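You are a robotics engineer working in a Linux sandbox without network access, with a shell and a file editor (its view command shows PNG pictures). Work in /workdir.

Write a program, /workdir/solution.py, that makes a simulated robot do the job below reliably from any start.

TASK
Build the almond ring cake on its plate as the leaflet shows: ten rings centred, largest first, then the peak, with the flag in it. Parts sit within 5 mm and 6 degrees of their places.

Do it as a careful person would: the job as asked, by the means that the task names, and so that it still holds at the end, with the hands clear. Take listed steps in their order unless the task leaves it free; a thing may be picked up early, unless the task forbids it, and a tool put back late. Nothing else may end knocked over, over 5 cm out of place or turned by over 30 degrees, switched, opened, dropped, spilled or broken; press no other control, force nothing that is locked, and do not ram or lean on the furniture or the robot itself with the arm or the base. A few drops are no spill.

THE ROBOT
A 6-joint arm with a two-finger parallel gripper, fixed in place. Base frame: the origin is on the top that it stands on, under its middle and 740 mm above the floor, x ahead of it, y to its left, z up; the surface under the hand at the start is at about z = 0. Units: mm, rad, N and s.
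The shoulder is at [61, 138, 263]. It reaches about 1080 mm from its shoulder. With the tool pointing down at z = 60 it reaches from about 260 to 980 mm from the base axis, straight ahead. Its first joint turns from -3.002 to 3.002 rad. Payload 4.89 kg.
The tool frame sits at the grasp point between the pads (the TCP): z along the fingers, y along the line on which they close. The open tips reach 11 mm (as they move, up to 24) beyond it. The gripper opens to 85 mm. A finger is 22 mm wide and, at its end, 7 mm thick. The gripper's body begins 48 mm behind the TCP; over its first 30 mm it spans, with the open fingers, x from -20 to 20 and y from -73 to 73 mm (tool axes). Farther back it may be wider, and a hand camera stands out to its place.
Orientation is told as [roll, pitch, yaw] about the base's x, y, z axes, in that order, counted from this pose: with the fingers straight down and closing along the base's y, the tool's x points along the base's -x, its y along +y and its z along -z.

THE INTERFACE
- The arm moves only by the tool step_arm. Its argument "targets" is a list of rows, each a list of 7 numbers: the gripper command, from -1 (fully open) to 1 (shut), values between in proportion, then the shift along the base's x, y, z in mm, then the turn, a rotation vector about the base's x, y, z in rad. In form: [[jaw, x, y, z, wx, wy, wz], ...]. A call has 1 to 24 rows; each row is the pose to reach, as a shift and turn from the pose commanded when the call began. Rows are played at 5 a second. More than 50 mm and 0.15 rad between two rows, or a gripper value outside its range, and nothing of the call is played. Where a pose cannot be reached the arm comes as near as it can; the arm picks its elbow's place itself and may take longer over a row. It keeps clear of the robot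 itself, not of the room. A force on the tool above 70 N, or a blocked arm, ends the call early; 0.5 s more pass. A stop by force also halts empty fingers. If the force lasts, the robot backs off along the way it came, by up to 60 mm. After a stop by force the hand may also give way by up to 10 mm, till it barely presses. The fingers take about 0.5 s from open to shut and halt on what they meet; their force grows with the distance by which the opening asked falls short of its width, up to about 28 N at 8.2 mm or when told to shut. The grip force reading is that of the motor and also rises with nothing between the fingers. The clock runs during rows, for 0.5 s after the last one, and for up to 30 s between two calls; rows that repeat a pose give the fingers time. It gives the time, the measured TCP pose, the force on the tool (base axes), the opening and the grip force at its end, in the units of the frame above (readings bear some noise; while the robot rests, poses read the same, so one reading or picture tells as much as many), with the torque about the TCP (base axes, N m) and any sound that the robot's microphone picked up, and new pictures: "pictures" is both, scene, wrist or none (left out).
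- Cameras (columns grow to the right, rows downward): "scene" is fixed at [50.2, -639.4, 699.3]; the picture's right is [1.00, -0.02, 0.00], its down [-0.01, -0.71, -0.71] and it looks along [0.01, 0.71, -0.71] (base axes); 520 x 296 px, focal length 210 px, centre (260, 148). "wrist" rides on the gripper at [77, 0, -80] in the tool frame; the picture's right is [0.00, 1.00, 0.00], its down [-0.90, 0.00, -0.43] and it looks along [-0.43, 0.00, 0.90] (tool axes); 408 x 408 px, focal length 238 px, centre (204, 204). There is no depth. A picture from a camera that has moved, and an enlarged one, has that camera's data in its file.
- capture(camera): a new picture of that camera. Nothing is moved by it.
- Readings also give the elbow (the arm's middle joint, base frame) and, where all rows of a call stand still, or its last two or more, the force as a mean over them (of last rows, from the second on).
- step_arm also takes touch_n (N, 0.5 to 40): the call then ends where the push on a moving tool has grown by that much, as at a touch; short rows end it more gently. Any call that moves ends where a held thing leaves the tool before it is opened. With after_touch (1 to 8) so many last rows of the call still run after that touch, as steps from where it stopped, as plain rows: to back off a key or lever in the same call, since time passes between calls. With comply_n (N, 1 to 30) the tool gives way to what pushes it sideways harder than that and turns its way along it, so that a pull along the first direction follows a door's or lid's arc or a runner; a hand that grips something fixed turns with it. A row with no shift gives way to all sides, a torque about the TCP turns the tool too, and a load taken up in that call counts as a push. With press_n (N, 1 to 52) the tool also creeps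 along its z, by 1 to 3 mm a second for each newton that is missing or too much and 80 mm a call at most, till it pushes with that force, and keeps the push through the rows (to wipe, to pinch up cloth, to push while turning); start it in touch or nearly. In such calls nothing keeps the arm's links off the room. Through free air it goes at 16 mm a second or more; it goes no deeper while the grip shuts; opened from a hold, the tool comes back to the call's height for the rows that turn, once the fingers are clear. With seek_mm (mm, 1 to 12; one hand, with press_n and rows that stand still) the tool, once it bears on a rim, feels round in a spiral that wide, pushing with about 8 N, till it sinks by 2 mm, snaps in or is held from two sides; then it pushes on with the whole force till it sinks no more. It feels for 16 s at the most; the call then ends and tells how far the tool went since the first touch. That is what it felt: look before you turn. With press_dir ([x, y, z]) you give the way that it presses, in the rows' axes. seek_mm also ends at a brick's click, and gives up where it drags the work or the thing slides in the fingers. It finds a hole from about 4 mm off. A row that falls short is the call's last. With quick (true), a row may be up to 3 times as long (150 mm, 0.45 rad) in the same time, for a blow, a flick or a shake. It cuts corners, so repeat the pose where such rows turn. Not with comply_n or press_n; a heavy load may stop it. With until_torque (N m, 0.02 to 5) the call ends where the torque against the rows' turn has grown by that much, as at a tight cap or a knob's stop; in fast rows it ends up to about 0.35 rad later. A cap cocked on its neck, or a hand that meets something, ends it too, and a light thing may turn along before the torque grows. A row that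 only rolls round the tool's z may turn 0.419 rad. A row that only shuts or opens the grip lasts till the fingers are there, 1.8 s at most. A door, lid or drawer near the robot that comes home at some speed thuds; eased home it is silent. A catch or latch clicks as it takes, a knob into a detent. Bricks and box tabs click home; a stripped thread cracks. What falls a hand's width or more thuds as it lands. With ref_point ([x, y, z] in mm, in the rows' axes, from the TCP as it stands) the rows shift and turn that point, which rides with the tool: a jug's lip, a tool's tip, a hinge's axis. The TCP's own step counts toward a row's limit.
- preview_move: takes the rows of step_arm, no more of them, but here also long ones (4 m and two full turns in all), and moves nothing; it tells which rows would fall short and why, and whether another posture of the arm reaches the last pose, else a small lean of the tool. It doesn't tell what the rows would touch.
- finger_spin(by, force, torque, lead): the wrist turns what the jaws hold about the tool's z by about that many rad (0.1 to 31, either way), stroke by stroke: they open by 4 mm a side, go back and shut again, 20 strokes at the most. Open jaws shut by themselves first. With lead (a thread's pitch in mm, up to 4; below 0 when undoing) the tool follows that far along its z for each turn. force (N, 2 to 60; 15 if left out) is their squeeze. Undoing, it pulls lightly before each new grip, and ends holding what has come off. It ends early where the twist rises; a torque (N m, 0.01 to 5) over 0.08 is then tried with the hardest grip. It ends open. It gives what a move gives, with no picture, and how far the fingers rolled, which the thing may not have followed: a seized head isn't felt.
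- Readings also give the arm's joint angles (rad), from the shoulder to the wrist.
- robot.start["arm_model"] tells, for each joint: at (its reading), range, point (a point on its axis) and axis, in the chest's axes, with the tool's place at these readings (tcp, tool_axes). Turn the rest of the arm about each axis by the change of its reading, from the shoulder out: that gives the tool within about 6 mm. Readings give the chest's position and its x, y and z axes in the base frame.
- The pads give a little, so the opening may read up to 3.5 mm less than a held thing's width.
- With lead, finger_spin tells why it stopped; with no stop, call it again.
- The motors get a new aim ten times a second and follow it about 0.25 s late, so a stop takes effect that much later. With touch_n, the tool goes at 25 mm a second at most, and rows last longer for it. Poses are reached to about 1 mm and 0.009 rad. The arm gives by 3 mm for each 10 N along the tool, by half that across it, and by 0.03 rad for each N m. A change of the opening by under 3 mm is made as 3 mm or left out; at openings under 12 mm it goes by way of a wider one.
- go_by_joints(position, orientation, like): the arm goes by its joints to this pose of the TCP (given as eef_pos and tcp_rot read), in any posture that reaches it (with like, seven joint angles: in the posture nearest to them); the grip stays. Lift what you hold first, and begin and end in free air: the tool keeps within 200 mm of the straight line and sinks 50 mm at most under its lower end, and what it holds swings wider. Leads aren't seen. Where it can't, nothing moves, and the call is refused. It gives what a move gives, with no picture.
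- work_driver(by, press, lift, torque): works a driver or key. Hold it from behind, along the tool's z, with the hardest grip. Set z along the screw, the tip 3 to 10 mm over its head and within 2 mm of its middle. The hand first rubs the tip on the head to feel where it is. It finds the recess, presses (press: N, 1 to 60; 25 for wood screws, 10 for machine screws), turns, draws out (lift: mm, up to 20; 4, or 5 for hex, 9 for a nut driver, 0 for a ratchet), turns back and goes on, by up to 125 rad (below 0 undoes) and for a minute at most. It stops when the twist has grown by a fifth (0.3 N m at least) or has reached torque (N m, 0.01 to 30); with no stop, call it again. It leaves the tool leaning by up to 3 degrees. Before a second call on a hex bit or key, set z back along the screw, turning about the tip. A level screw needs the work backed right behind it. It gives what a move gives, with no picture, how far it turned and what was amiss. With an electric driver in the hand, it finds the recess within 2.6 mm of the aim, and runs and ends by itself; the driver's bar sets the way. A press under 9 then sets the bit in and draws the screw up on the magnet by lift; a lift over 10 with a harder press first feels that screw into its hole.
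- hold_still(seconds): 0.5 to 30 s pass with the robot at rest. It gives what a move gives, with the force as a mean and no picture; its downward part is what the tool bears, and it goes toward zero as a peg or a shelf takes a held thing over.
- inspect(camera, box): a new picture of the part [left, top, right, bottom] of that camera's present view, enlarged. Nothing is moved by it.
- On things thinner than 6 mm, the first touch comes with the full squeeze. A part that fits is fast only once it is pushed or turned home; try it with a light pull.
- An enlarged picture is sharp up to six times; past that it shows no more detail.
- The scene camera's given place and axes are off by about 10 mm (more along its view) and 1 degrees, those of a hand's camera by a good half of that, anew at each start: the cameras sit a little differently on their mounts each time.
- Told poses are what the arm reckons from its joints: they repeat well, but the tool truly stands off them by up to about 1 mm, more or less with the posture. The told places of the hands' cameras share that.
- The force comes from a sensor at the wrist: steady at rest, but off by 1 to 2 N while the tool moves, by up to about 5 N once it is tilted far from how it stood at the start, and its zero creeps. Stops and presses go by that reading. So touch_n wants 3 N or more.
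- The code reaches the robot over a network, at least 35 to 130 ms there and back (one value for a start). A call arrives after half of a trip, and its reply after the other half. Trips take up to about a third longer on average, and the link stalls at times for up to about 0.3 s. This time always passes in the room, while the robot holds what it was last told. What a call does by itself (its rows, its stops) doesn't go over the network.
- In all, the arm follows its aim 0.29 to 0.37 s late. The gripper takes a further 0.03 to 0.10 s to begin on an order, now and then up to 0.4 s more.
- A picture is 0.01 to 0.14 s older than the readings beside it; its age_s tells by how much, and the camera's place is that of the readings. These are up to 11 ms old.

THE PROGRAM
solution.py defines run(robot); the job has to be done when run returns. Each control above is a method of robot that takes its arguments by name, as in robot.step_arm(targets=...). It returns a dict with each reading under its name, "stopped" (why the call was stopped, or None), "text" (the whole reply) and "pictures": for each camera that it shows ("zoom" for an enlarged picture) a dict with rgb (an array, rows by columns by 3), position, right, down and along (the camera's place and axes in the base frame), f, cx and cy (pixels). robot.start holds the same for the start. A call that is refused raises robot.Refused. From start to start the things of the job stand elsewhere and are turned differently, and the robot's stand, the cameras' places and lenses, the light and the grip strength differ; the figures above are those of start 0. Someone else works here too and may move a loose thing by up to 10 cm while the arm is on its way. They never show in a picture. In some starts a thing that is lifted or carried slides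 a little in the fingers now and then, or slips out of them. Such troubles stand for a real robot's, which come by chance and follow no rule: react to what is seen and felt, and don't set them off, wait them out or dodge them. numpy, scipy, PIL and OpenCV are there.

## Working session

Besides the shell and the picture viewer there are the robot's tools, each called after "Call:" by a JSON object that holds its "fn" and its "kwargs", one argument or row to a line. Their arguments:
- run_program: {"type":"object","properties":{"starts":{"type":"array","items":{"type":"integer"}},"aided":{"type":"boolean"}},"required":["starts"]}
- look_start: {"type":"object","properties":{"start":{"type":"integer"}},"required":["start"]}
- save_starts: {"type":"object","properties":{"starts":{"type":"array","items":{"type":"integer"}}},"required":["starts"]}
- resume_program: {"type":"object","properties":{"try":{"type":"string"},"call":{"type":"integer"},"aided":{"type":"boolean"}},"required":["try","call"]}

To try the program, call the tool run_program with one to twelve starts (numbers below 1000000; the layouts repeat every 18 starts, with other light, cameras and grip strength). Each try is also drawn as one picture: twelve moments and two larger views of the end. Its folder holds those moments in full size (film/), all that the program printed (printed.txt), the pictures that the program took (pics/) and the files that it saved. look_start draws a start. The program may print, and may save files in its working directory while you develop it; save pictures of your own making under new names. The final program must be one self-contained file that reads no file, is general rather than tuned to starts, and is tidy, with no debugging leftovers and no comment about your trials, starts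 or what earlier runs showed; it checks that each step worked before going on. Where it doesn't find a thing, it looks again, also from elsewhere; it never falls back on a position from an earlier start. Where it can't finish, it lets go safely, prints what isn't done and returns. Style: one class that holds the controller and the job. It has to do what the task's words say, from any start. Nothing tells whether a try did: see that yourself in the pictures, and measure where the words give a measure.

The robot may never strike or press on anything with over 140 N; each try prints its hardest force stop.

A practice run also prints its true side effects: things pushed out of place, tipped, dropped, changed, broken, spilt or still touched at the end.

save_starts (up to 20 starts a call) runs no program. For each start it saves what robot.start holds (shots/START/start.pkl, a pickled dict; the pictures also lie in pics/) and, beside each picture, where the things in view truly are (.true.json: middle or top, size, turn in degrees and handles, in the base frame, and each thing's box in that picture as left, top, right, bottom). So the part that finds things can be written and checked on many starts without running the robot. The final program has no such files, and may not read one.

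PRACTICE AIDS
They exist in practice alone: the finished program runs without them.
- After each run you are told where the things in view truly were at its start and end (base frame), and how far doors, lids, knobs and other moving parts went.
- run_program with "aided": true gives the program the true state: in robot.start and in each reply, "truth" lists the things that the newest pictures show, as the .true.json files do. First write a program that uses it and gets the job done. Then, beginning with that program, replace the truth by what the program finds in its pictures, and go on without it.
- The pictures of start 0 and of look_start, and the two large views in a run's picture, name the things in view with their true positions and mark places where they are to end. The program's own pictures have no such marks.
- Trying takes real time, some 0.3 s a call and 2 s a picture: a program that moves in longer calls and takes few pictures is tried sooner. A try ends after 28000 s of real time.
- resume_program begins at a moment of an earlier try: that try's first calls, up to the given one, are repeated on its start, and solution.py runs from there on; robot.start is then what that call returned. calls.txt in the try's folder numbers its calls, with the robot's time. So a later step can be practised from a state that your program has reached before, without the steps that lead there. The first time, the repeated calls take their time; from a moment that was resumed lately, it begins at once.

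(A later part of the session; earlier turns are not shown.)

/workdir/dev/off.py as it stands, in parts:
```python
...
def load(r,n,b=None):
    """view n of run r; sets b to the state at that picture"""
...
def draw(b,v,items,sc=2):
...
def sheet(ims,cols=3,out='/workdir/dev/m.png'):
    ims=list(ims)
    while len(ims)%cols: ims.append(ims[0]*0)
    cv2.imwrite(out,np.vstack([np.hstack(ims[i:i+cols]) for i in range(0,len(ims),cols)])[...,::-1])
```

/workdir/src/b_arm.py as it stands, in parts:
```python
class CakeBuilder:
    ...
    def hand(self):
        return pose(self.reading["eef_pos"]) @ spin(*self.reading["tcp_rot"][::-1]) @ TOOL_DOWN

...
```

```bash
cd /workdir; sed -n 330,581p src/d_job.py
```

```text
        bite = self.bite if wall else 5.6
        for attempt in range(3):
            if attempt:
                self.set_opening(self.reading["opening"] + 4)
            self.set_opening(width - bite * (1 + 0.35 * attempt))
            force = self.reading["gripper_force"]
            if wall and not attempt and force > 1.0:
                self.bite += np.clip((FIRM - force) / 10, -0.4, 0.4)
            if force > WEAK:
                return

    def lift(self):
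        """Lifts the part just taken; one that lies under the plate's rim is drawn out first."""
        body = carry_over(self.hand @ self.hold, self.held.body[:, :3]) - self.plate.pose[:3, 3]
        under = (PLATE_RADIUS + self.held.body[:, 3] - np.hypot(body[:, 0], body[:, 1]))[body[:, 2] < -3]
        if under.max(initial=-99) > -2:
            self.move(pose(unit(body.mean(0) * (1, 1, 0)) * (under.max() + 5) + 2 * UP) @ self.hand, 4.0, 2 * TOUCH)
        self.rise(LIFT)

    def lower(self, goal):
        """Goes down to a pose, the last of the way slowly; tells how far above it a touch stops the tool."""
        near = pose(min(8.0, (self.hand - goal)[2, 3]) * UP) @ goal
        touched = self.play(self.line(self.hand, near, 5.0) + self.line(near, goal, 3.0), TOUCH)
        return (self.hand - goal)[2, 3] if touched else 0.0

    # ------------------------------------------------------------------ setting a part down

    def measure_hold(self):
        """Notes how the held part sits in the fingers; gives the view, or None if it tells nothing."""
        part, view = self.held, self.snap()
        part.pose = start = view.hand @ self.hold
        if part is self.flag and edge_on(local(start, self.camera(view)[:3, 3]), 0.25):
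            return None
        doubt = PINCHED_FLAG if part is self.flag else PINCHED_CAKE
        found = self.fit(part, [view], start, 3.0, doubt)
        if found.share < CERTAIN:
            pinch_point = view.hand @ pose((tip_reach(view.opening) - 5) * UP)
            starts = [pinch_point @ pose((x, 0, z), (0, turn, 0)) @ np.linalg.inv(pinch_point) @ start
                      for x, z, turn in itertools.product((-5, 0, 5), (0, 5), (-0.2, 0, 0.2))]
            found = max([found] + [self.fit(part, [view], each, 5.0, doubt) for each in starts],
                        key=lambda fit: fit.share)
        slides = carry_over(found.pose, part.body[:, :3]) - carry_over(start, part.body[:, :3])
        if found.share > SURE and np.linalg.norm(slides, axis=1).mean() > (0.5 if part is self.flag else 1.8):
            part.pose, self.hold = found.pose, np.linalg.inv(view.hand) @ found.pose
        return view

    def setting(self, target, hold):
        """The best tool pose that sets a part, held so, on target, turned anyhow about the upright."""
        hands = np.array([pose(target[:3, 3]) @ spin(yaw) @ pose(-target[:3, 3]) @ target @ np.linalg.inv(hold)
                          for yaw in np.radians(range(0, 360, 10))])
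        back = hands @ pose((0, 0, -HOVER))
        room = np.min([self.clearance(each, at_work=True) for each in (hands, back, pose(HOVER * UP) @ hands)], 0)
        angles = self.posture(hands).angles
        cost = (0.15 * abs(angles - self.posture(self.hand[None]).angles).sum(1) + 0.15 * abs(angles[:, 3])
                + abs(angles[:, 2]) + 4 * np.maximum(1 - room / 70, 0) ** 2)
        return hands[np.where(room > 8, cost, np.inf).argmin()] if room.max() > 8 else None

    def bring(self, target, height):
        """Carries the held part over a target; gives the tool pose that sets it there."""
        goal = self.setting(target, self.hold)
        if goal is None:
            raise RuntimeError(f"the {self.held.name} cannot be set down as it is held")
        self.travel(pose(height * UP) @ goal)
        return goal

    def go_beside_plate(self):
        """Holds the part next to the plate, where the camera sees it against the work top."""
        middle, around = (self.hand @ self.hold)[:3, 3], spokes(24)
        shifts = (self.plate.pose[:3, 3] + around * (PLATE_RADIUS + self.held.radius + 12) - middle) * (1, 1, 0)
        hands = np.array([pose(shift) @ self.hand for shift in shifts])
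        cost = np.linalg.norm(shifts, axis=1) + 40 * (around @ self.hand[:3, 0])
        if self.on_plate(pose(middle), self.held.radius) or cost.min() > 60:
            for hand in hands[np.argsort(cost)[:10]]:
                way = self.route(self.hand, hand) if self.clearance([hand])[0] > 5 else None
                if way is not None:
                    self.play(way)
                    return

    def set_down(self, way, gap):
        """Follows a way that ends a gap over the held part's place and lets go, unless it meets something."""
        part = self.held
        if self.play(way, TOUCH, let_go=True):
            if (self.hand - way[-1])[2, 3] > 6:
                self.cake_in_doubt |= self.on_plate(self.hand @ self.hold)
                raise RuntimeError(f"the {part.name} met something above its place")
            self.play([pose(1.5 * UP) @ self.hand], let_go=True)
        part.pose = pose(-gap * UP) @ part.pose
        if part is self.flag:
            self.move(self.hand @ pose((0, 0, -HOVER)), 8.0)
        else:
            self.rise(HOVER)

    def drop_in_place(self, goal):
        """Lets the held part go just above where a tool pose would set it, so that nothing is pressed."""
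        self.set_down(self.line(self.hand, pose(LET_GO * UP) @ goal, 5.0), LET_GO)

    def put_on_cake(self):
        """Brings the held part over its seat, checks that neither has moved, and sets it there."""
        part = self.held
        self.misses_with_hold += 1
        self.go_beside_plate()
        before = self.measure_hold()
        goal = self.bring(pose(self.seat(part)), APPROACH + 8 * (part is self.flag))
        view = self.snap()
        if before is not None and self.has_slid(before, view):
            raise RuntimeError(f"the {part.name} has slid in the fingers")
        plate = self.fit(self.plate, [view], self.plate.pose, 5.0, LEVEL)
        if plate.seen > 40 and (plate.share < LIKELY or np.linalg.norm((plate.pose - self.plate.pose)[:2, 3]) > 3):
            self.cake_in_doubt = True
            raise RuntimeError("the plate has moved")
        if part is not self.flag:
            self.drop_in_place(goal)
        elif self.find_mouth(view):
            self.plant_flag()
        else:
            self.cake_in_doubt = True
            raise RuntimeError("the hole in the peak is not to be seen")

    def plant_flag(self):
        """Sets the held flag upright in the peak, and draws the peak to the middle with the pin.

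        The hole is wider than the pin, and the cloth's weight tips the flag unless it is let go
        without a drop, with the pin against the side of the hole that is away from the cloth.
        """
        now = self.hand @ self.hold
        perch = carry_over(self.peak.pose, (PEAK_HEIGHT + BEAD_HALF) * UP)
        resting = now[2, 3] - 4 * tilt_of(now) - 0.3        # a leaning bead stands on its rim
        height = min(resting, perch[2] + headroom(self.hold))
        middle, cloth = np.append(self.plate.pose[:2, 3], height), righted(now)[:3, 0]
        places = [(*perch[:2], max(now[2, 3], height + 1.2)), (*perch[:2], height + 1.2),
                  middle + 1.5 * cloth + 1.2 * UP, middle - 1.2 * cloth + 1.2 * UP, middle - 1.4 * cloth]
        corners = [self.hand] + [pose(place - now[:3, 3]) @ righted(now) @ np.linalg.inv(self.hold)
                                 for place in places]
        way = [hand for a, b in zip(corners[:-1], corners[1:]) for hand in self.line(a, b, 1.3) + [b]]
        self.set_down(way, height - perch[2])

    def free_place(self, part):
        """A spot on the work top with room for a part; by choice one where a ring has lain."""
        places = np.array([(a + b) / 2 for a, b in itertools.combinations_with_replacement(self.first_places, 2)])
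        between = np.array([a is not b for a, b in itertools.combinations_with_replacement(self.first_places, 2)])
        room = self.distance_from_things(places + 8 * UP) - part.radius
        for other in self.things():
            room = np.minimum(room, np.linalg.norm((places - other.pose[:3, 3])[:, :2], axis=1)
                              - other.radius - part.radius)
        reach = np.linalg.norm((places - self.arm.base)[:, :2], axis=1)
        way = np.linalg.norm(places - self.hand[:3, 3], axis=1)
        return places[np.argmax(np.minimum(room, 40) - 20 * between - way / 30 - abs(reach - 600) / 15)]

    def put_aside(self):
        """Lays the held part on a free spot; the flag as flat as the hand can turn it."""
        part, attitudes = self.held, [np.eye(4)]
        if part is self.flag:
            self.measure_hold()
            attitudes = [spin(0, lean) @ TOOL_DOWN @ self.hold for lean in np.linspace(-0.8, 0.8, 17)]
            for attitude in attitudes:
                attitude[:3, 3] = 0
                attitude[2, 3] = (part.body[:, 3] - carry_over(attitude, part.body[:, :3])[:, 2]).max()
        place = pose(self.free_place(part))
        targets = [place @ attitude for attitude in sorted(attitudes, key=lambda each: abs(each[2, 2]))]
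        target = next((each for each in targets if self.setting(each, self.hold) is not None), targets[0])
        target = self.bring(target, APPROACH) @ self.hold
        self.measure_hold()
        self.drop_in_place(target @ np.linalg.inv(self.hold))

    def let_go_by_feel(self):
        """Lowers the hand till it touches something, and opens it."""
        self.held = None
        self.move(pose((BOARD_TOP + FULLY_OPEN / 3 - self.hand[2, 3]) * UP) @ self.hand, 5.0, TOUCH)
        self.set_opening(self.reading["opening"] + 12)

    def clear_hand(self):
        self.rise(max(SAFE_HEIGHT - self.hand[2, 3], 1), 30)

    # ------------------------------------------------------------------ the job

    def in_place(self, part):
        """Whether a part sits well; after some tries, whether it sits well enough."""
        slack, lean = (3.8, UPRIGHT) if self.tries < 8 else (4.4, 0.09)
        return self.seated(part, slack, lean) and (part is not self.flag or self.seated(self.peak, slack, 0.1))

    def advance(self):
        """Counts the next part if it is in its place, else does the next step towards that."""
        part = self.parts[self.level]
        self.tries += 1
        if self.held is None:
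            self.opening = FULLY_OPEN
            self.locate(part)
            if self.in_place(part) and not self.cake_in_doubt:
                self.level, self.tries = self.level + 1, 0
                return
            planted = part is self.flag and self.planted()
            on_plate = self.on_plate(part.pose)
            if self.cake_in_doubt and (planted or self.seated(part, 5.0, UPRIGHT) or not on_plate):
                self.inspect_cake()
                return
            self.cake_in_doubt |= on_plate and not planted
            self.pick(self.lying_on(part))
            if planted:
                self.plant_flag()
                return
            self.lift()
        if (self.held is part and not self.cake_in_doubt and self.misses_with_hold < 4
                and self.can_seat(part, self.hold)):
            self.put_on_cake()
        else:
            self.put_aside()

    def build(self):
        troubled = False
        for _ in range(120):
            try:
                if troubled:
                    troubled = False
                    self.rise(LIFT)
                if self.level < len(self.parts):
                    self.advance()
                    continue
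                self.inspect_cake()
                if self.level == len(self.parts):
                    return
            except RuntimeError as trouble:
                print(f"Trying again: {trouble}.")
                troubled = True
            if self.tries > 20:
                break
        raise LookupError("it will not stay in its place")

    def attempt(self, step):
        try:
            step()
        except Exception as trouble:
            print(f"Stopped: {trouble}.")
            return False
        return True

    def work(self):
        """Does the job, or as much of it as can be done, and leaves the hand empty and clear."""
        if self.attempt(self.survey):
            self.attempt(self.build)
        for release in (self.put_aside, self.let_go_by_feel):
            if self.held is not None:
                self.attempt(release)
        self.attempt(self.clear_hand)
        if self.leaflet_home is not None and not self.attempt(self.put_leaflet_back):
            print("Not done: the leaflet is not back in its place.")
        self.attempt(self.clear_hand)
        if self.level < len(self.parts):
            print("Not done: " + ", ".join(part.name for part in self.parts[self.level:]) + ".")


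def run(robot):
    CakeBuilder(robot).work()
```

```bash
cd /workdir; sed -n 84,112p runs/048_start63/log.txt | cut -c1-260; ls runs/048_start63 | head -30; ls runs/048_start63/pics | sed -n 110,122p; cat dev/off.py
```

```text
[583s p110 c294]   hold same n1 share 0.94/49 [633.9 119.5  51.5] t0.5 err[ 1.9 -0.5 -0.5] T0 | was 0.4 err[ 1.5 -0.5  0. ] T0 F 7.1
[587s p111 c296]   hover same 0.69/449 [570.4   9.8 224.5] t0.3 err[ 1.4 -0.2  0.5] T1
[603s p114 c304] look peak n1 share 1.00/102 [569.7   9.9 202.3] t0.2 err[ 0.7 -1.1 -0.7] T0 seat-off [-0.6 -0.2 -0.2]
[611s p116 c308] look flag n1 share 0.96/254 [648.5 167.7  12.1] t90.6 err[ 0.5 -0.3  0.1] T90 seat-off 
[611s p116 c308]   holder [ 14.5 -12.5]
[611s p116 c308]   grip flag cost 15.5 angles [ 4.7  0.  -0.   8.5] room 18
[616s p117 c311]   lower left 18.0 [ 0.2 -0.1 18. ] F [-0.8, -0.4, -0.8] stopped in row 7: the force on the tool 
Trying again: something is in the way of the fingers at the flag.
[624s p119 c316] look flag n1 share 0.96/254 [648.5 167.7  12.4] t90.1 err[ 0.5 -0.3  0.4] T90 seat-off 
[624s p119 c316]   holder [ 14.5 -12.5]
[624s p119 c316]   grip flag cost 16.1 angles [ 4.7  0.  -0.   8.7] room 19
[629s p120 c319]   lower left 17.6 [-0.   0.2 17.6] F [-1.3, -0.4, 1.0] stopped in row 7: the force on the tool 
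Trying again: something is in the way of the fingers at the flag.
[638s p122 c324] look flag n1 share 0.96/254 [648.5 167.7  12.3] t90.8 err[ 0.5 -0.3  0.3] T90 seat-off 
[638s p122 c324]   holder [ 14.5 -12. ]
[638s p122 c324]   grip flag cost 18.7 angles [ 4.7  0.  -0.   8.6] room 18
[642s p123 c327]   lower left 17.8 [ 0.4  0.6 17.8] F [-0.6, -0.7, 0.0] stopped in row 7: the force on the tool 
Trying again: something is in the way of the fingers at the flag.
[651s p125 c332] look flag n1 share 0.92/254 [648.5 167.6  12.1] t90.3 err[ 0.5 -0.4  0.1] T90 seat-off 
[651s p125 c332]   holder [ 14.5 -12.5]
[651s p125 c332]   grip flag cost 18.3 angles [ 4.7  0.  -0.   8.7] room 18
[655s p126 c335]   lower left 17.8 [-0.1 -0.2 17.8] F [-0.6, -0.4, 0.9] stopped in row 7: the force on the tool 
Trying again: something is in the way of the fingers at the flag.
[664s p128 c340] look flag n1 share 0.96/254 [648.5 167.6  12.6] t90.7 err[ 0.5 -0.4  0.6] T90 seat-off 
[664s p128 c340]   holder [ 14.5 -12.5]
[664s p128 c340]   grip flag cost 19.8 angles [  1.2 -21.6   8.   19.3] room 41
[669s p129 c343]   lower left 13.1 [-0.4 -0.4 13.1] F [0.1, -0.2, -0.4] stopped in row 8: the force on the tool 
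Trying again: something is in the way of the fingers at the flag.
[678s p131 c348] look flag n1 share 0.94/254 [648.6 167.6  12.4] t90.8 err[ 0.6 -0.4  0.4] T90 seat-off 
calls.txt
film
film.png
log.txt
pics
printed.txt
s0052.pkl
s0069.pkl
s0075.pkl
s0090.pkl
s0096.pkl
s0112.pkl
s0118.pkl
s0134.pkl
s0140.pkl
s0155.pkl
s0161.pkl
s0175.pkl
s0181.pkl
s0187.pkl
s0202.pkl
s0208.pkl
s0216.pkl
s0235.pkl
s0241.pkl
s0257.pkl
s0263.pkl
s0277.pkl
s0283.pkl
s0298.pkl
169_wrist.png
171_wrist.json
171_wrist.png
174_wrist.json
174_wrist.png
176_wrist.json
176_wrist.png
181_wrist.json
181_wrist.png
184_wrist.json
184_wrist.png
188_wrist.json
188_wrist.png
import sys,pickle,json,time,numpy as np,cv2,glob,os
exec(open('/workdir/src/a_head.py').read()+open('/workdir/src/b_arm.py').read()+open('/workdir/src/c_eye.py').read()+open('/workdir/src/d_job.py').read())
np.set_printoptions(precision=1,suppress=True,linewidth=180)
def rundir(r): return glob.glob(f'/workdir/runs/{r}' if isinstance(r,str) and '_' in r else f'/workdir/runs/{int(r):03d}_*')[0]
def builder(s=0):
    return CakeBuilder(Record(start=pickle.load(open(f'/workdir/shots/{s if os.path.exists(f"/workdir/shots/{s}") else s%18}/start.pkl','rb'))))
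def load(r,n,b=None):
    """view n of run r; sets b to the state at that picture"""
    st=pickle.load(open(f'{rundir(r)}/v{n:03d}.pkl','rb'))
    b=b or builder(int(rundir(r).split('start')[-1]))
    b.reading=st['reading']; b.gains=st.get('gains',b.gains); b.least_swing=st.get('least',-np.pi); b.mount=st['mount']; b.leaflet=st['leaflet']; b.level=st['level']; b.hold=st['hold']; b.opening=st['opening']; b.snags=st['snags']
    for p,T in zip([b.plate]+b.parts,st['poses']): p.pose=T
    b.held=next((p for p in b.parts if p.name==st['held']),None)
    v=b.make_view(st['pic']); v.rgb=st['pic']['rgb']; v.truth=st['truth']; v.n=n
    return b,v
def true_of(v,part):
    for t in v.truth or []:
        if 'size' in t and (part.kind=='ring' and t['name']=='almond ring' and abs(t['size'][0]+1-2*part.radius)<3 or part.kind!='ring' and t['name'].endswith(part.kind)): return t
def draw(b,v,items,sc=2):
    im=cv2.resize(v.rgb,None,fx=sc,fy=sc,interpolation=cv2.INTER_CUBIC)
    for part,T in items:
        if T is None: continue
        X,N,ch=outline(part,local(T,b.camera(v)[:3,3]))
        for u in (b.project(v,carry_over(T,X))+.5)*sc:
            if abs(u).max()<5000: cv2.circle(im,(int(u[0]),int(u[1])),1,(0,0,255),-1)
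        e=b.edges(v,part,T,2.); ok=abs(b.misses(e,T))<0.45+0.6*e.pixel
        for u,k in zip((b.project(v,e.places)+.5)*sc,ok): cv2.circle(im,(int(u[0]),int(u[1])),1,(0,255,0) if k else (255,0,255),-1)
    cv2.putText(im,str(v.n),(3,14),0,0.5,(255,0,0),2)
    return im
def sheet(ims,cols=3,out='/workdir/dev/m.png'):
    ims=list(ims)
    while len(ims)%cols: ims.append(ims[0]*0)
    cv2.imwrite(out,np.vstack([np.hstack(ims[i:i+cols]) for i in range(0,len(ims),cols)])[...,::-1])
```

```bash
cd /workdir; ls runs/048_start63/*.pkl | grep v1[12] | head -20; cat > /tmp/a.py <<'E'
exec(open('/workdir/dev/off.py').read())
ims=[]
for n in (114,115,116,117):
    b,v=load('048_start63',n)
    print(n,v.hand[:3,3],[ (t['name'],t.get('middle') or t.get('top'),t.get('size'),t.get('turn')) for t in (v.truth or []) if 'flag' in t['name'] or 'hold' in t['name']])
    ims.append(draw(b,v,[],2))
sheet(ims,2)
E
python3 /tmp/a.py; grep -n "def find_holder" -A32 src/c_eye.py; grep -n "def holes" -A28 src/c_eye.py
```

```text
runs/048_start63/v110.pkl
runs/048_start63/v111.pkl
runs/048_start63/v112.pkl
runs/048_start63/v113.pkl
runs/048_start63/v114.pkl
runs/048_start63/v115.pkl
runs/048_start63/v116.pkl
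runs/048_start63/v117.pkl
runs/048_start63/v118.pkl
runs/048_start63/v119.pkl
runs/048_start63/v120.pkl
runs/048_start63/v121.pkl
runs/048_start63/v122.pkl
runs/048_start63/v123.pkl
runs/048_start63/v124.pkl
runs/048_start63/v125.pkl
runs/048_start63/v126.pkl
runs/048_start63/v127.pkl
runs/048_start63/v128.pkl
runs/048_start63/v129.pkl
114 [628.2  65.8 269.9] [('cake flag', None, [42.0, 13.0, 66.0], None)]
115 [716.2 133.8 123.3] [('cake flag', None, [42.0, 13.0, 66.0], None)]
116 [700.1 198.  138.9] [('cake flag', None, [42.0, 13.0, 66.0], None)]
117 [649.4 183.6  73.5] [('cake flag', None, [42.0, 13.0, 66.0], None)]
339:    def find_holder(self, views):
340-        """Notes the flag's wooden holder, known by its black hole, if it stands near the flag."""
341-        places, darkness = self.holes(views, np.append(self.flag.pose[:2, 3], HOLDER_TOP), 70)
342-        darkness[self.distance_from_things(places - 10 * UP) < HOLDER_RADIUS - 1] = 0
343-        if darkness.max() > HOLE:
344-            wall = spokes(14) * (HOLDER_RADIUS - 2.5) + places[darkness.argmax()]
345-            self.holder = balls(np.vstack([wall - depth * UP for depth in (2, 7, 12)]), 3.0)
346-
347-    def find_mouth(self, view):
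348-        """Brings the peak's place up to date by its hole; tells whether the view shows that."""
349-        mouth = carry_over(self.peak.pose, (PEAK_HEIGHT - 0.5) * UP)
350-        places, darkness = self.holes([view], mouth, 16)
351-        darkness[np.linalg.norm(places - mouth, axis=1) > 5] = 0
352-        if darkness.max() > HOLE:
353-            self.peak.pose = pose(places[darkness.argmax()] - mouth) @ self.peak.pose
354-        return darkness.max() > HOLE
355-
356-    def calibrate(self, views):
357-        """Finds the camera's mount, and the plate, from views of the plate; tells how well they agree."""
358-        self.mount = np.eye(4)
359-        starts = [self.spot(self.plate, [view], PLATE_TOP + np.arange(-24, 25, 8)) for view in views]
360-        if not all(starts):
361-            return 0.0
362-        # The plate's thin inner line looks like the broad one of a plate that stands lower.
363-        starts = [max(fits, key=lambda fit: fit.share + fit.pose[2, 3] / 200).pose for fits in starts]
364-        origin = np.append(starts[0][:2, 3], PLATE_TOP)
365-        starts = [np.linalg.inv(view.told) @ start for view, start in zip(views, starts)]
366-        doubt = np.array([100, 100, 1.5, 6, 6, 10, 0.015, 0.015, 0.015])
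367-        state = np.zeros(9)
368-        for scale in (10.0, 3.0, 1.5, 0.5, 0.3):
369-            matrix, vector = np.diag(doubt ** -2), -state / doubt ** 2
370-            frame = pose(origin + state[:3])
371-            for view, start in zip(views, starts):
325:    def holes(self, views, middle, reach):
326-        """Places on a level round a point, and how much they look like a hole in something brown."""
327-        cell, size = 0.5, int(4 * reach)
328-        disc = cv2.getStructuringElement(cv2.MORPH_ELLIPSE, (21, 21))
329-        corner, darkness = middle[:2] - reach, np.inf
330-        for view in views:
331-            red, baked = (self.plan_view(view, image, corner, size, cell, middle[2])
332-                          for image in (view.red, view.colours[..., BAKED].copy()))
333-            around, brown = (cv2.morphologyEx(plan, cv2.MORPH_CLOSE, disc) for plan in (red, baked))
334-            depth = (brown > 20) * (around - red) / (around + 10)
335-            darkness = np.minimum(darkness, cv2.GaussianBlur(depth, (0, 0), 3))
336-        xs, ys = np.meshgrid(np.arange(size) * cell + corner[0], np.arange(size) * cell + corner[1])
337-        return np.dstack([xs, ys, np.full(xs.shape, middle[2])]).reshape(-1, 3), darkness.ravel()
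338-
339-    def find_holder(self, views):
340-        """Notes the flag's wooden holder, known by its black hole, if it stands near the flag."""
341-        places, darkness = self.holes(views, np.append(self.flag.pose[:2, 3], HOLDER_TOP), 70)
342-        darkness[self.distance_from_things(places - 10 * UP) < HOLDER_RADIUS - 1] = 0
343-        if darkness.max() > HOLE:
344-            wall = spokes(14) * (HOLDER_RADIUS - 2.5) + places[darkness.argmax()]
345-            self.holder = balls(np.vstack([wall - depth * UP for depth in (2, 7, 12)]), 3.0)
346-
347-    def find_mouth(self, view):
348-        """Brings the peak's place up to date by its hole; tells whether the view shows that."""
349-        mouth = carry_over(self.peak.pose, (PEAK_HEIGHT - 0.5) * UP)
350-        places, darkness = self.holes([view], mouth, 16)
351-        darkness[np.linalg.norm(places - mouth, axis=1) > 5] = 0
352-        if darkness.max() > HOLE:
353-            self.peak.pose = pose(places[darkness.argmax()] - mouth) @ self.peak.pose
```

View /workdir/dev/m.png

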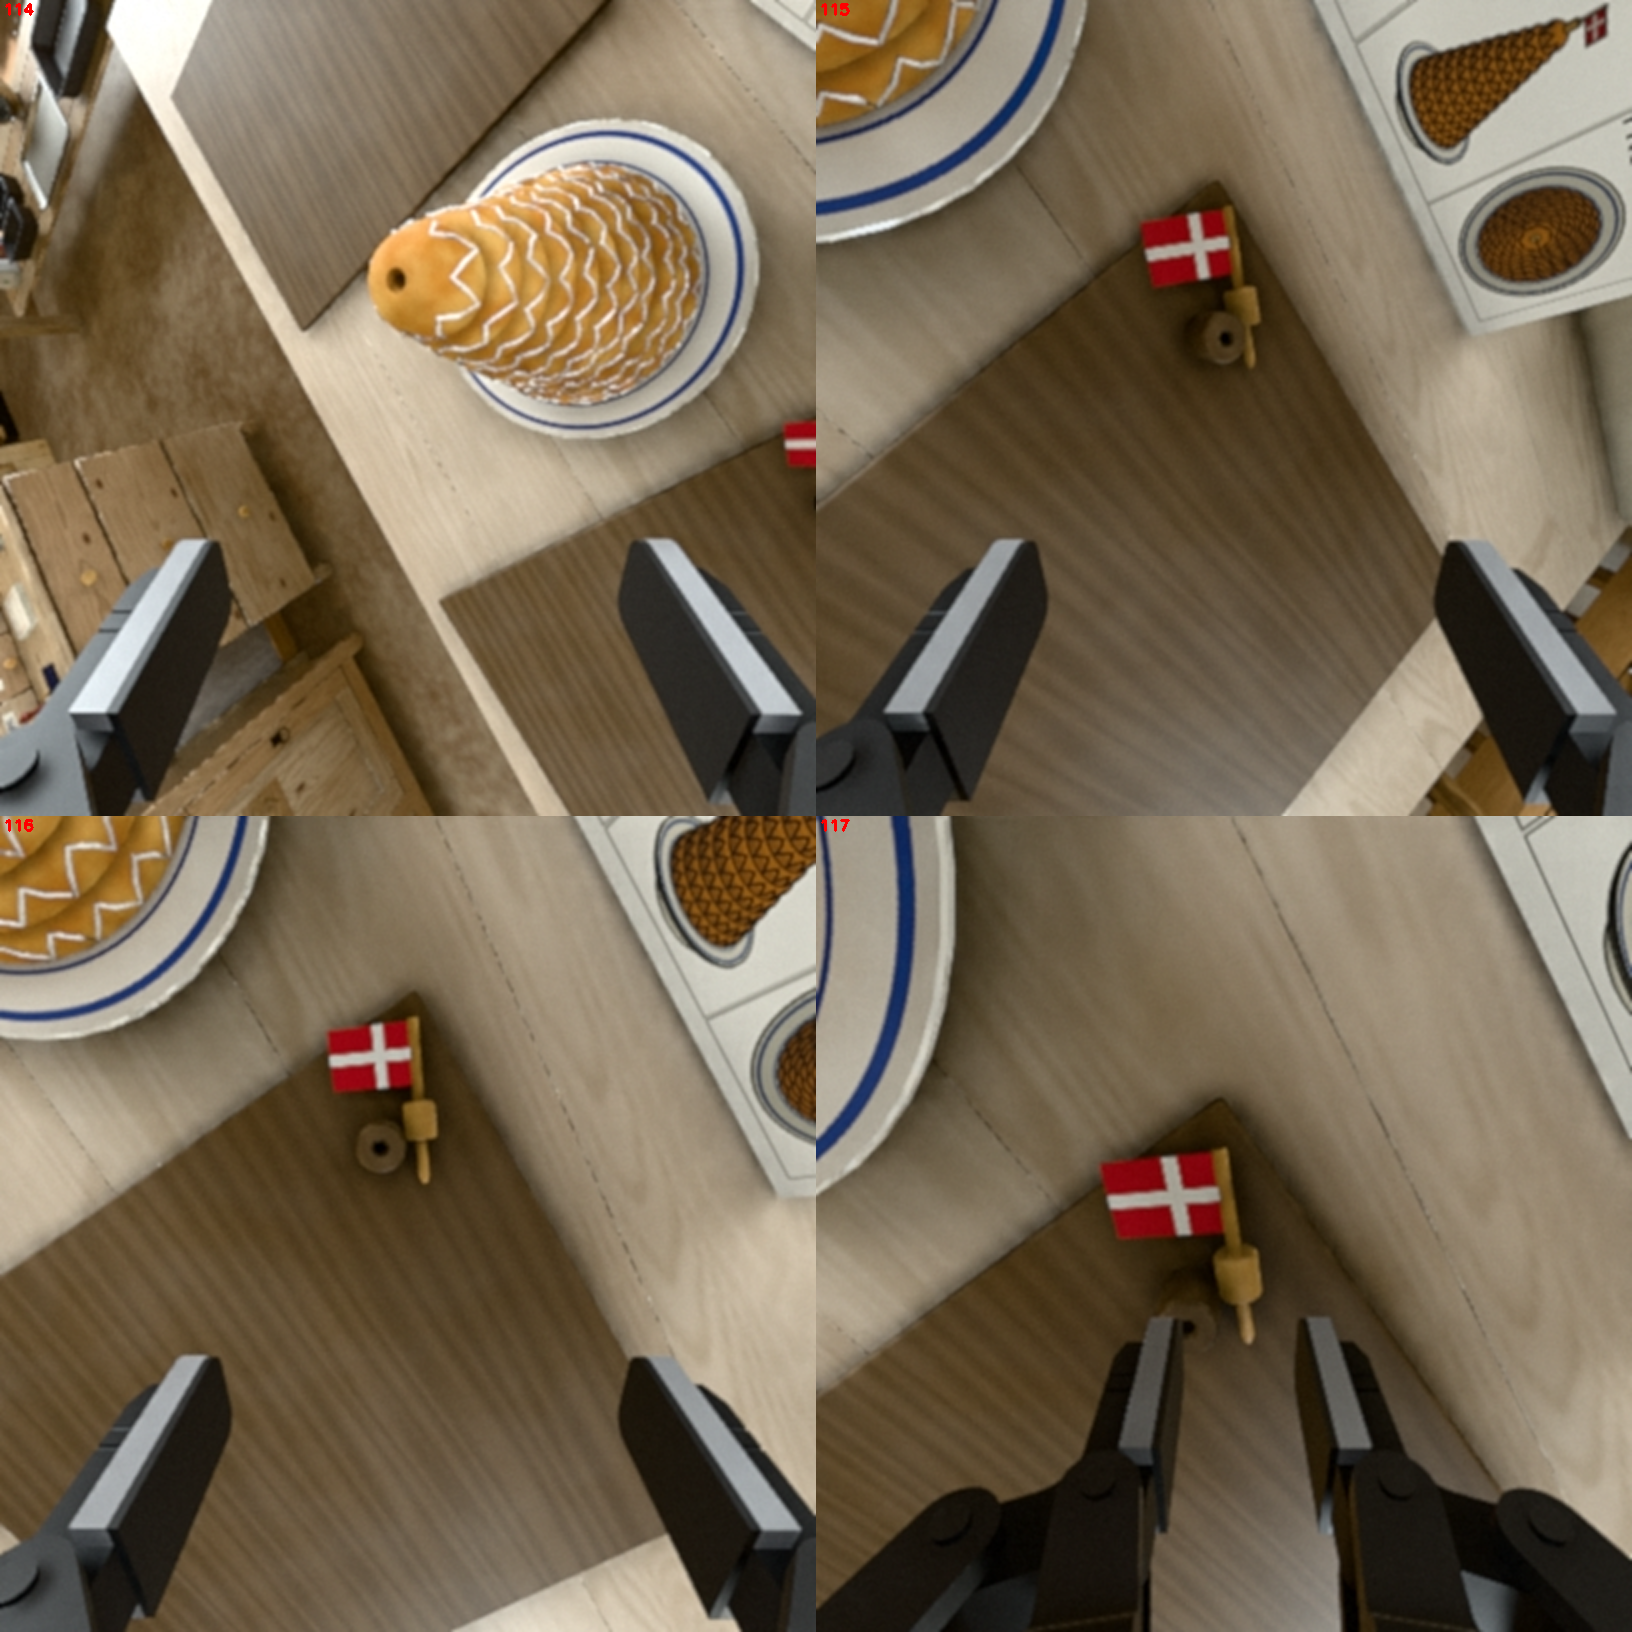

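```bash
cd /workdir; for d in runs/0[34]*; do x=$(grep -m1 -A1 "holder" $d/log.txt 2>/dev/null | sed 's/\[[0-9]*s p[0-9]* c[0-9]*\]//' | tr '\n' ' ' | tr -s ' '); [ -n "$x" ] && echo "${d#runs/} $x"; done | awk -F_ '{a[$2]=$0} END{for(k in a) print a[k]}' | sort | cut -c1-150 | awk '!s[$1]++' | sed 's/^[0-9]*_//' | sort -u -k1,1; grep -n "holder" dev/log.py; grep -n "def fit" -A42 src/c_eye.py
```

```text
start15  holder None grip flag cost 0.9 angles [-9.3 -8.5 7.7 41.9] room 30 
start16  holder None grip flag cost 0.8 angles [ 0.5 8.1 -8.1 44.6] room 39 
start17  holder [-26.5 41. ] grip flag cost 1.0 angles [ 0.1 0. -0. 114. ] room 18 
start31  holder None grip flag cost 1.3 angles [ 9. -9.7 6.2 -147.6] room 26 
start33  holder None grip flag cost 1.0 angles [ -6.8 0. -0. -139.8] room 20 
start36  holder [-40.5 42.5] grip flag cost 0.1 angles [ 0.1 0. -0. -36.5] room 44 
start37  holder [-17. 47.] grip flag cost 0.6 angles [ -0.4 0. -0. -153.5] room 29 
start38  holder None grip flag cost 3.0 angles [ 7.8 -31.2 4.9 8.1] room 8 
start4  holder [-46. 51.5] grip flag cost 0.7 angles [ 1.9 9.4 -6.7 35.1] room 51 
start41  holder [-40. 43.] grip flag cost 0.7 angles [ 1.5 10.8 -3.9 19.8] room 51 
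start48  holder [-16.5 43. ] grip flag cost 1.0 angles [ -0. 0. -0. 102.5] room 19 
start5  holder [-39.5 43.5] grip flag cost 0.7 angles [ 1.6 10.8 -3.9 19.7] room 50 
start53  holder [-26.5 42. ] grip flag cost 0.9 angles [ 0.2 0. -0. 113.9] room 19 
start56  holder None grip flag cost 3.1 angles [ 7.8 -31.2 5. 8.2] room 8 
start57  holder None grip flag cost 0.2 angles [-7.5 0. -0. 74.4] room 46 
start6  holder [-23. 12.5] grip flag cost 1.7 angles [-0.6 0. -0. -8.5] room 52 
start60  holder [-22.5 12.5] grip flag cost 1.9 angles [-0.5 0. -0. -8.3] room 52 
start63  holder [ 14.5 -12.5] grip flag cost 15.5 angles [ 4.7 0. -0. 8.5] room 18 
start66  holder [-16.5 42.5] grip flag cost 0.9 angles [ -0.1 0. -0. 102.7] room 20 
start7  holder [-23.5 0. ] grip flag cost 4.7 angles [ 6.8 8.8 -7.4 40. ] room 55 
start8  holder None grip flag cost 0.9 angles [ 9.7 0. -0. -57.1] room 18 
start9  holder [ 17. -20.5] grip flag cost 7.7 angles [ 4.3 22.7 2.9 -7. ] room 51 
126:    KEEP = ("opening mount hand_in_camera gains leaflet leaflet_home least_swing level tries cake_in_doubt hold snags holder misses_with_hold bite first_places count").split()
187:    def find_holder(self, views):
188:        super().find_holder(views)
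189:        self.say("  holder", self.holder[:, :2].mean(0) - self.flag.pose[:2, 3] if len(self.holder) else None)
142:    def fit(self, part, views, start, reach, doubt):
143-        """The pose near start that fits the views best, and how much of its outline they bear out.
144-
145-        A held part moves about the pinch, in the tool's axes, and looks squashed between the pads.
146-        """
147-        pivot, prior, firmness = pose(start[:3, 3]), np.zeros(7), np.maximum(doubt, 1e-5) ** -2.0
148-        if part is self.held:
149-            pivot = views[0].hand @ pose((tip_reach(views[0].opening) - 5) * UP)
150-            prior[6] = 3 * doubt[6]
151-        elif part is not self.flag:
152-            pivot, firmness[5] = start, 1e10        # a turn about a round part's axis does not show
153-        state = prior.copy()
154-
155-        def placed(squash):
156-            return pivot @ np.diag([1, 1 - squash, 1, 1]) @ pose(state[:3], state[3:6]) @ np.linalg.inv(pivot) @ start
157-
158-        for span in (reach, reach * 0.6, max(reach * 0.3, 2.0), 2.0):
159-            found = [self.edges(view, part, placed(state[6]), span) for view in views]
160-            for _ in range(3):
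161-                frame = placed(state[6])
162-                matrix, vector = np.diag(firmness), (prior - state) * firmness
163-                for edges in found:
164-                    misses, normals = self.misses(edges, frame), edges.normals @ pivot[:3, :3]
165-                    arms = local(pivot, carry_over(frame, edges.model)) - state[:3]
166-                    slopes = np.column_stack([normals, np.cross(arms, normals), -(arms * normals)[:, 1]])
167-                    scale = 0.2 * span + 0.3 * edges.pixel
168-                    weights = 0.1 / scale ** 2 / (1 + (misses / scale) ** 2)
169-                    matrix += slopes.T @ (slopes * weights[:, None])
170-                    vector += slopes.T @ (misses * weights)
171-                state += np.linalg.solve(matrix, vector)
172-        seen, met = np.sum([self.agreement(part, view, placed(state[6])) for view in views], axis=0)
173-        return Record(pose=placed(0.0), seen=seen, share=met / max(seen, 40))
174-
175-    def settle(self, part, views, start, reach):
176-        """Fits a part at rest. A round one is taken to lie level unless a tilt fits clearly better."""
177-        if len(views) < 2:
178-            return self.fit(part, views, start, reach, LEVEL)
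179-        if part is self.flag:
180-            return self.fit(part, views, start, reach, ANYHOW)
181-        flat = self.fit(part, views, righted(start), reach, FLAT)
182-        if part is self.plate or self.convincing(part, flat):
183-            return flat
184-        tilted = self.fit(part, views, start, reach, ANYHOW)
```

```bash
cd /workdir; for s in 56 38; do grep -n -B4 "something is in the way" runs/048_start$s/log.txt | cut -c1-170; done; cat dev/mk.sh; cat dev/ed.py
```

```text
52-[421s p75 c203] look 80 mm ring n1 share 0.96/194 [602.1  49.  134.5] t0.2 err[1.1 0.  0.5] T0 seat-off [ 1.1 -0.5  0.3]
53-[432s p77 c208] look 70 mm ring n1 share 0.91/288 [ 467.7 -148.7   15.7] t0.2 err[ 0.7 -0.7 -0.3] T0 seat-off 
54-[432s p77 c208]   grip 70 mm ring cost 0.0 angles [-38.1   0.    0.2  -6.9] room 40
55-[438s p78 c211]   lower left 8.4 [ 0.2 -0.4  8.4] F [0.5, -0.5, -0.3] stopped in row 9: the force on the tool 
56:Trying again: something is in the way of the fingers at the 70 mm ring.
--
99-[711s p130 c348] look flag n1 share 0.98/240 [1002.3  302.2    7.4] t98.7 err[ 0.3 -0.8  0.4] T99 seat-off 
100-[711s p130 c348]   holder None
101-[711s p130 c348]   grip flag cost 3.1 angles [  7.8 -31.2   5.    8.2] room 8
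102-[716s p131 c351]   lower left 3.6 [ 0.3 -0.5  3.6] F [2.0, 0.3, 1.0] stopped in row 11: the force on the tool
103:Trying again: something is in the way of the fingers at the flag.
104-[727s p133 c356] look flag n1 share 0.98/240 [1002.9  302.4    6.3] t98.5 err[ 0.9 -0.6 -0.7] T99 seat-off 
105-[727s p133 c356]   holder None
106-[727s p133 c356]   grip flag cost 11.8 angles [  7.4 -39.7   6.4   7.6] room 8
107-[732s p134 c359]   lower left 4.0 [ 0.2 -0.2  4. ] F [1.8, 0.5, 1.8] stopped in row 11: the force on the tool
108:Trying again: something is in the way of the fingers at the flag.
109-[744s p136 c364] look flag n1 share 0.98/240 [1002.3  302.3    7.4] t98.5 err[ 0.3 -0.7  0.4] T99 seat-off 
110-[744s p136 c364]   holder None
111-[744s p136 c364]   grip flag cost 11.8 angles [  7.8 -31.2   5.    8.1] room 11
112-[749s p137 c367]   lower left 2.6 [-0.2 -0.5  2.6] F [1.9, 0.4, 1.6] stopped in row 12: the force on the tool
113:Trying again: something is in the way of the fingers at the flag.
87-[606s p112 c304] look flag n1 share 1.00/240 [1001.7  302.3    6.8] t98.7 err[-0.3 -0.7 -0.2] T99 seat-off 
88-[606s p112 c304]   holder None
89-[606s p112 c304]   grip flag cost 3.0 angles [  7.8 -31.2   4.9   8.1] room 8
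90-[611s p113 c307]   lower left 3.5 [ 0.6 -0.2  3.5] F [0.1, -1.9, 0.3] stopped in row 11: the force on the tool
91:Trying again: something is in the way of the fingers at the flag.
#!/bin/bash
# mk.sh [final | RUN CALL]
cd /workdir
cat src/a_head.py > solution.py; printf '\n\n' >> solution.py; cat src/b_arm.py >> solution.py; printf '\n' >> solution.py; cat src/c_eye.py src/d_job.py >> solution.py
[ "$1" = final ] || cat dev/log.py >> solution.py
if [ -n "$2" ]; then python dev/state.py $1 $2 >> solution.py; fi
python -c "import ast;ast.parse(open('solution.py').read())"
A,B,C,D,L='/workdir/src/a_head.py','/workdir/src/b_arm.py','/workdir/src/c_eye.py','/workdir/src/d_job.py','/workdir/dev/log.py'
def sub(path, old, new):
    s=open(path).read()
    assert s.count(old)==1, (path, s.count(old), old)
    open(path,'w').write(s.replace(old,new))
def method(path, name, new):
    """replace a whole method"""
    import re
    s=open(path).read()
    i=s.index(f'    def {name}(')
    m=re.search(r'\n(    def |    @|    # ---|\ndef |\nclass )',s[i+5:])
    j=i+5+m.start()+1 if m else len(s)
    open(path,'w').write(s[:i]+(new.strip('\n')+'\n'+('\n' if m else '') if new else '')+s[j:])
```

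```bash
cd /workdir; sed -n 56,62p runs/048_start56/log.txt | cut -c1-170;  sed -n 113,122p runs/048_start56/log.txt | cut -c1-170; cat > /tmp/a.py <<'E'
exec(open('/workdir/dev/off.py').read())
ims=[]
for n in (129,130,131,78,79,80):
    b,v=load('048_start56',n)
    im=draw(b,v,[],1.3)
    ims.append(im)
sheet(ims,3)
E
python3 /tmp/a.py
```

```text
Trying again: something is in the way of the fingers at the 70 mm ring.
[455s p82 c220] look 70 mm ring n21 share 0.91/288 [ 398.8 -173.8   16. ] t0.2 err[ 0.8 -0.8  0. ] T0 seat-off 
[455s p82 c220]   grip 70 mm ring cost 0.0 angles [-47.7   0.   -0.1   2.7] room 40
[461s p83 c223]   lower left 0.0 [ 0.  -0.4  0.3] F [0.4, 0.0, -0.8] 
[463s p83 c224]   squeeze w70.0 asked 64.4 66.8 [6.0]
[468s p84 c227]   hold same n1 share 0.88/120 [530.6 -73.4  47.3] t0.5 err[ 0.6 -0.4  0.3] T0 | was 0.2 err[ 0.4 -0.4 -0.1] T0 F 6.4
[472s p85 c229]   hover same 0.88/635 [600.8  49.7 172.7] t0.3 err[ 0.8 -0.3 -0.3] T0
Trying again: something is in the way of the fingers at the flag.
[760s p139 c372] look flag n1 share 0.98/240 [1001.9  302.1    7.8] t98.6 err[-0.1 -0.9  1.8] T99 seat-off 
[760s p139 c372]   holder None
[760s p139 c372]   grip flag cost 15.5 angles [  8.1 -22.7   3.6   8.6] room 6
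[765s p140 c375]   lower left 1.6 [-0.3  0.   1.6] F [0.7, 0.9, 0.8] stopped in row 12: the force on the tool
[773s p140 c380]   squeeze w13.0 asked 3.5 3.9 [0.0, 0.0, 22.9]
[775s p141 c382]   hold same n19 share 0.42/21 [1005.2  303.    38.9] t96.7 err[-0.8 -1.   0.9] T99 | was 98.7 err[-4.4 -1.6  1.2] T99 F 23.3
[780s p142 c384]   hold same n19 share 0.47/20 [835.7 174.6  36.4] t85.5 err[-0.3  1.6  1.4] T87 | was 86.9 err[-2.8  4.4  1. ] T87 F 22.9
[796s p144 c391] look flag n8 share 1.00/252 [839.7 173.4  13. ] t89.4 err[ 0.7 -0.6  1. ] T90 seat-off 
[796s p144 c391]   holder None
```

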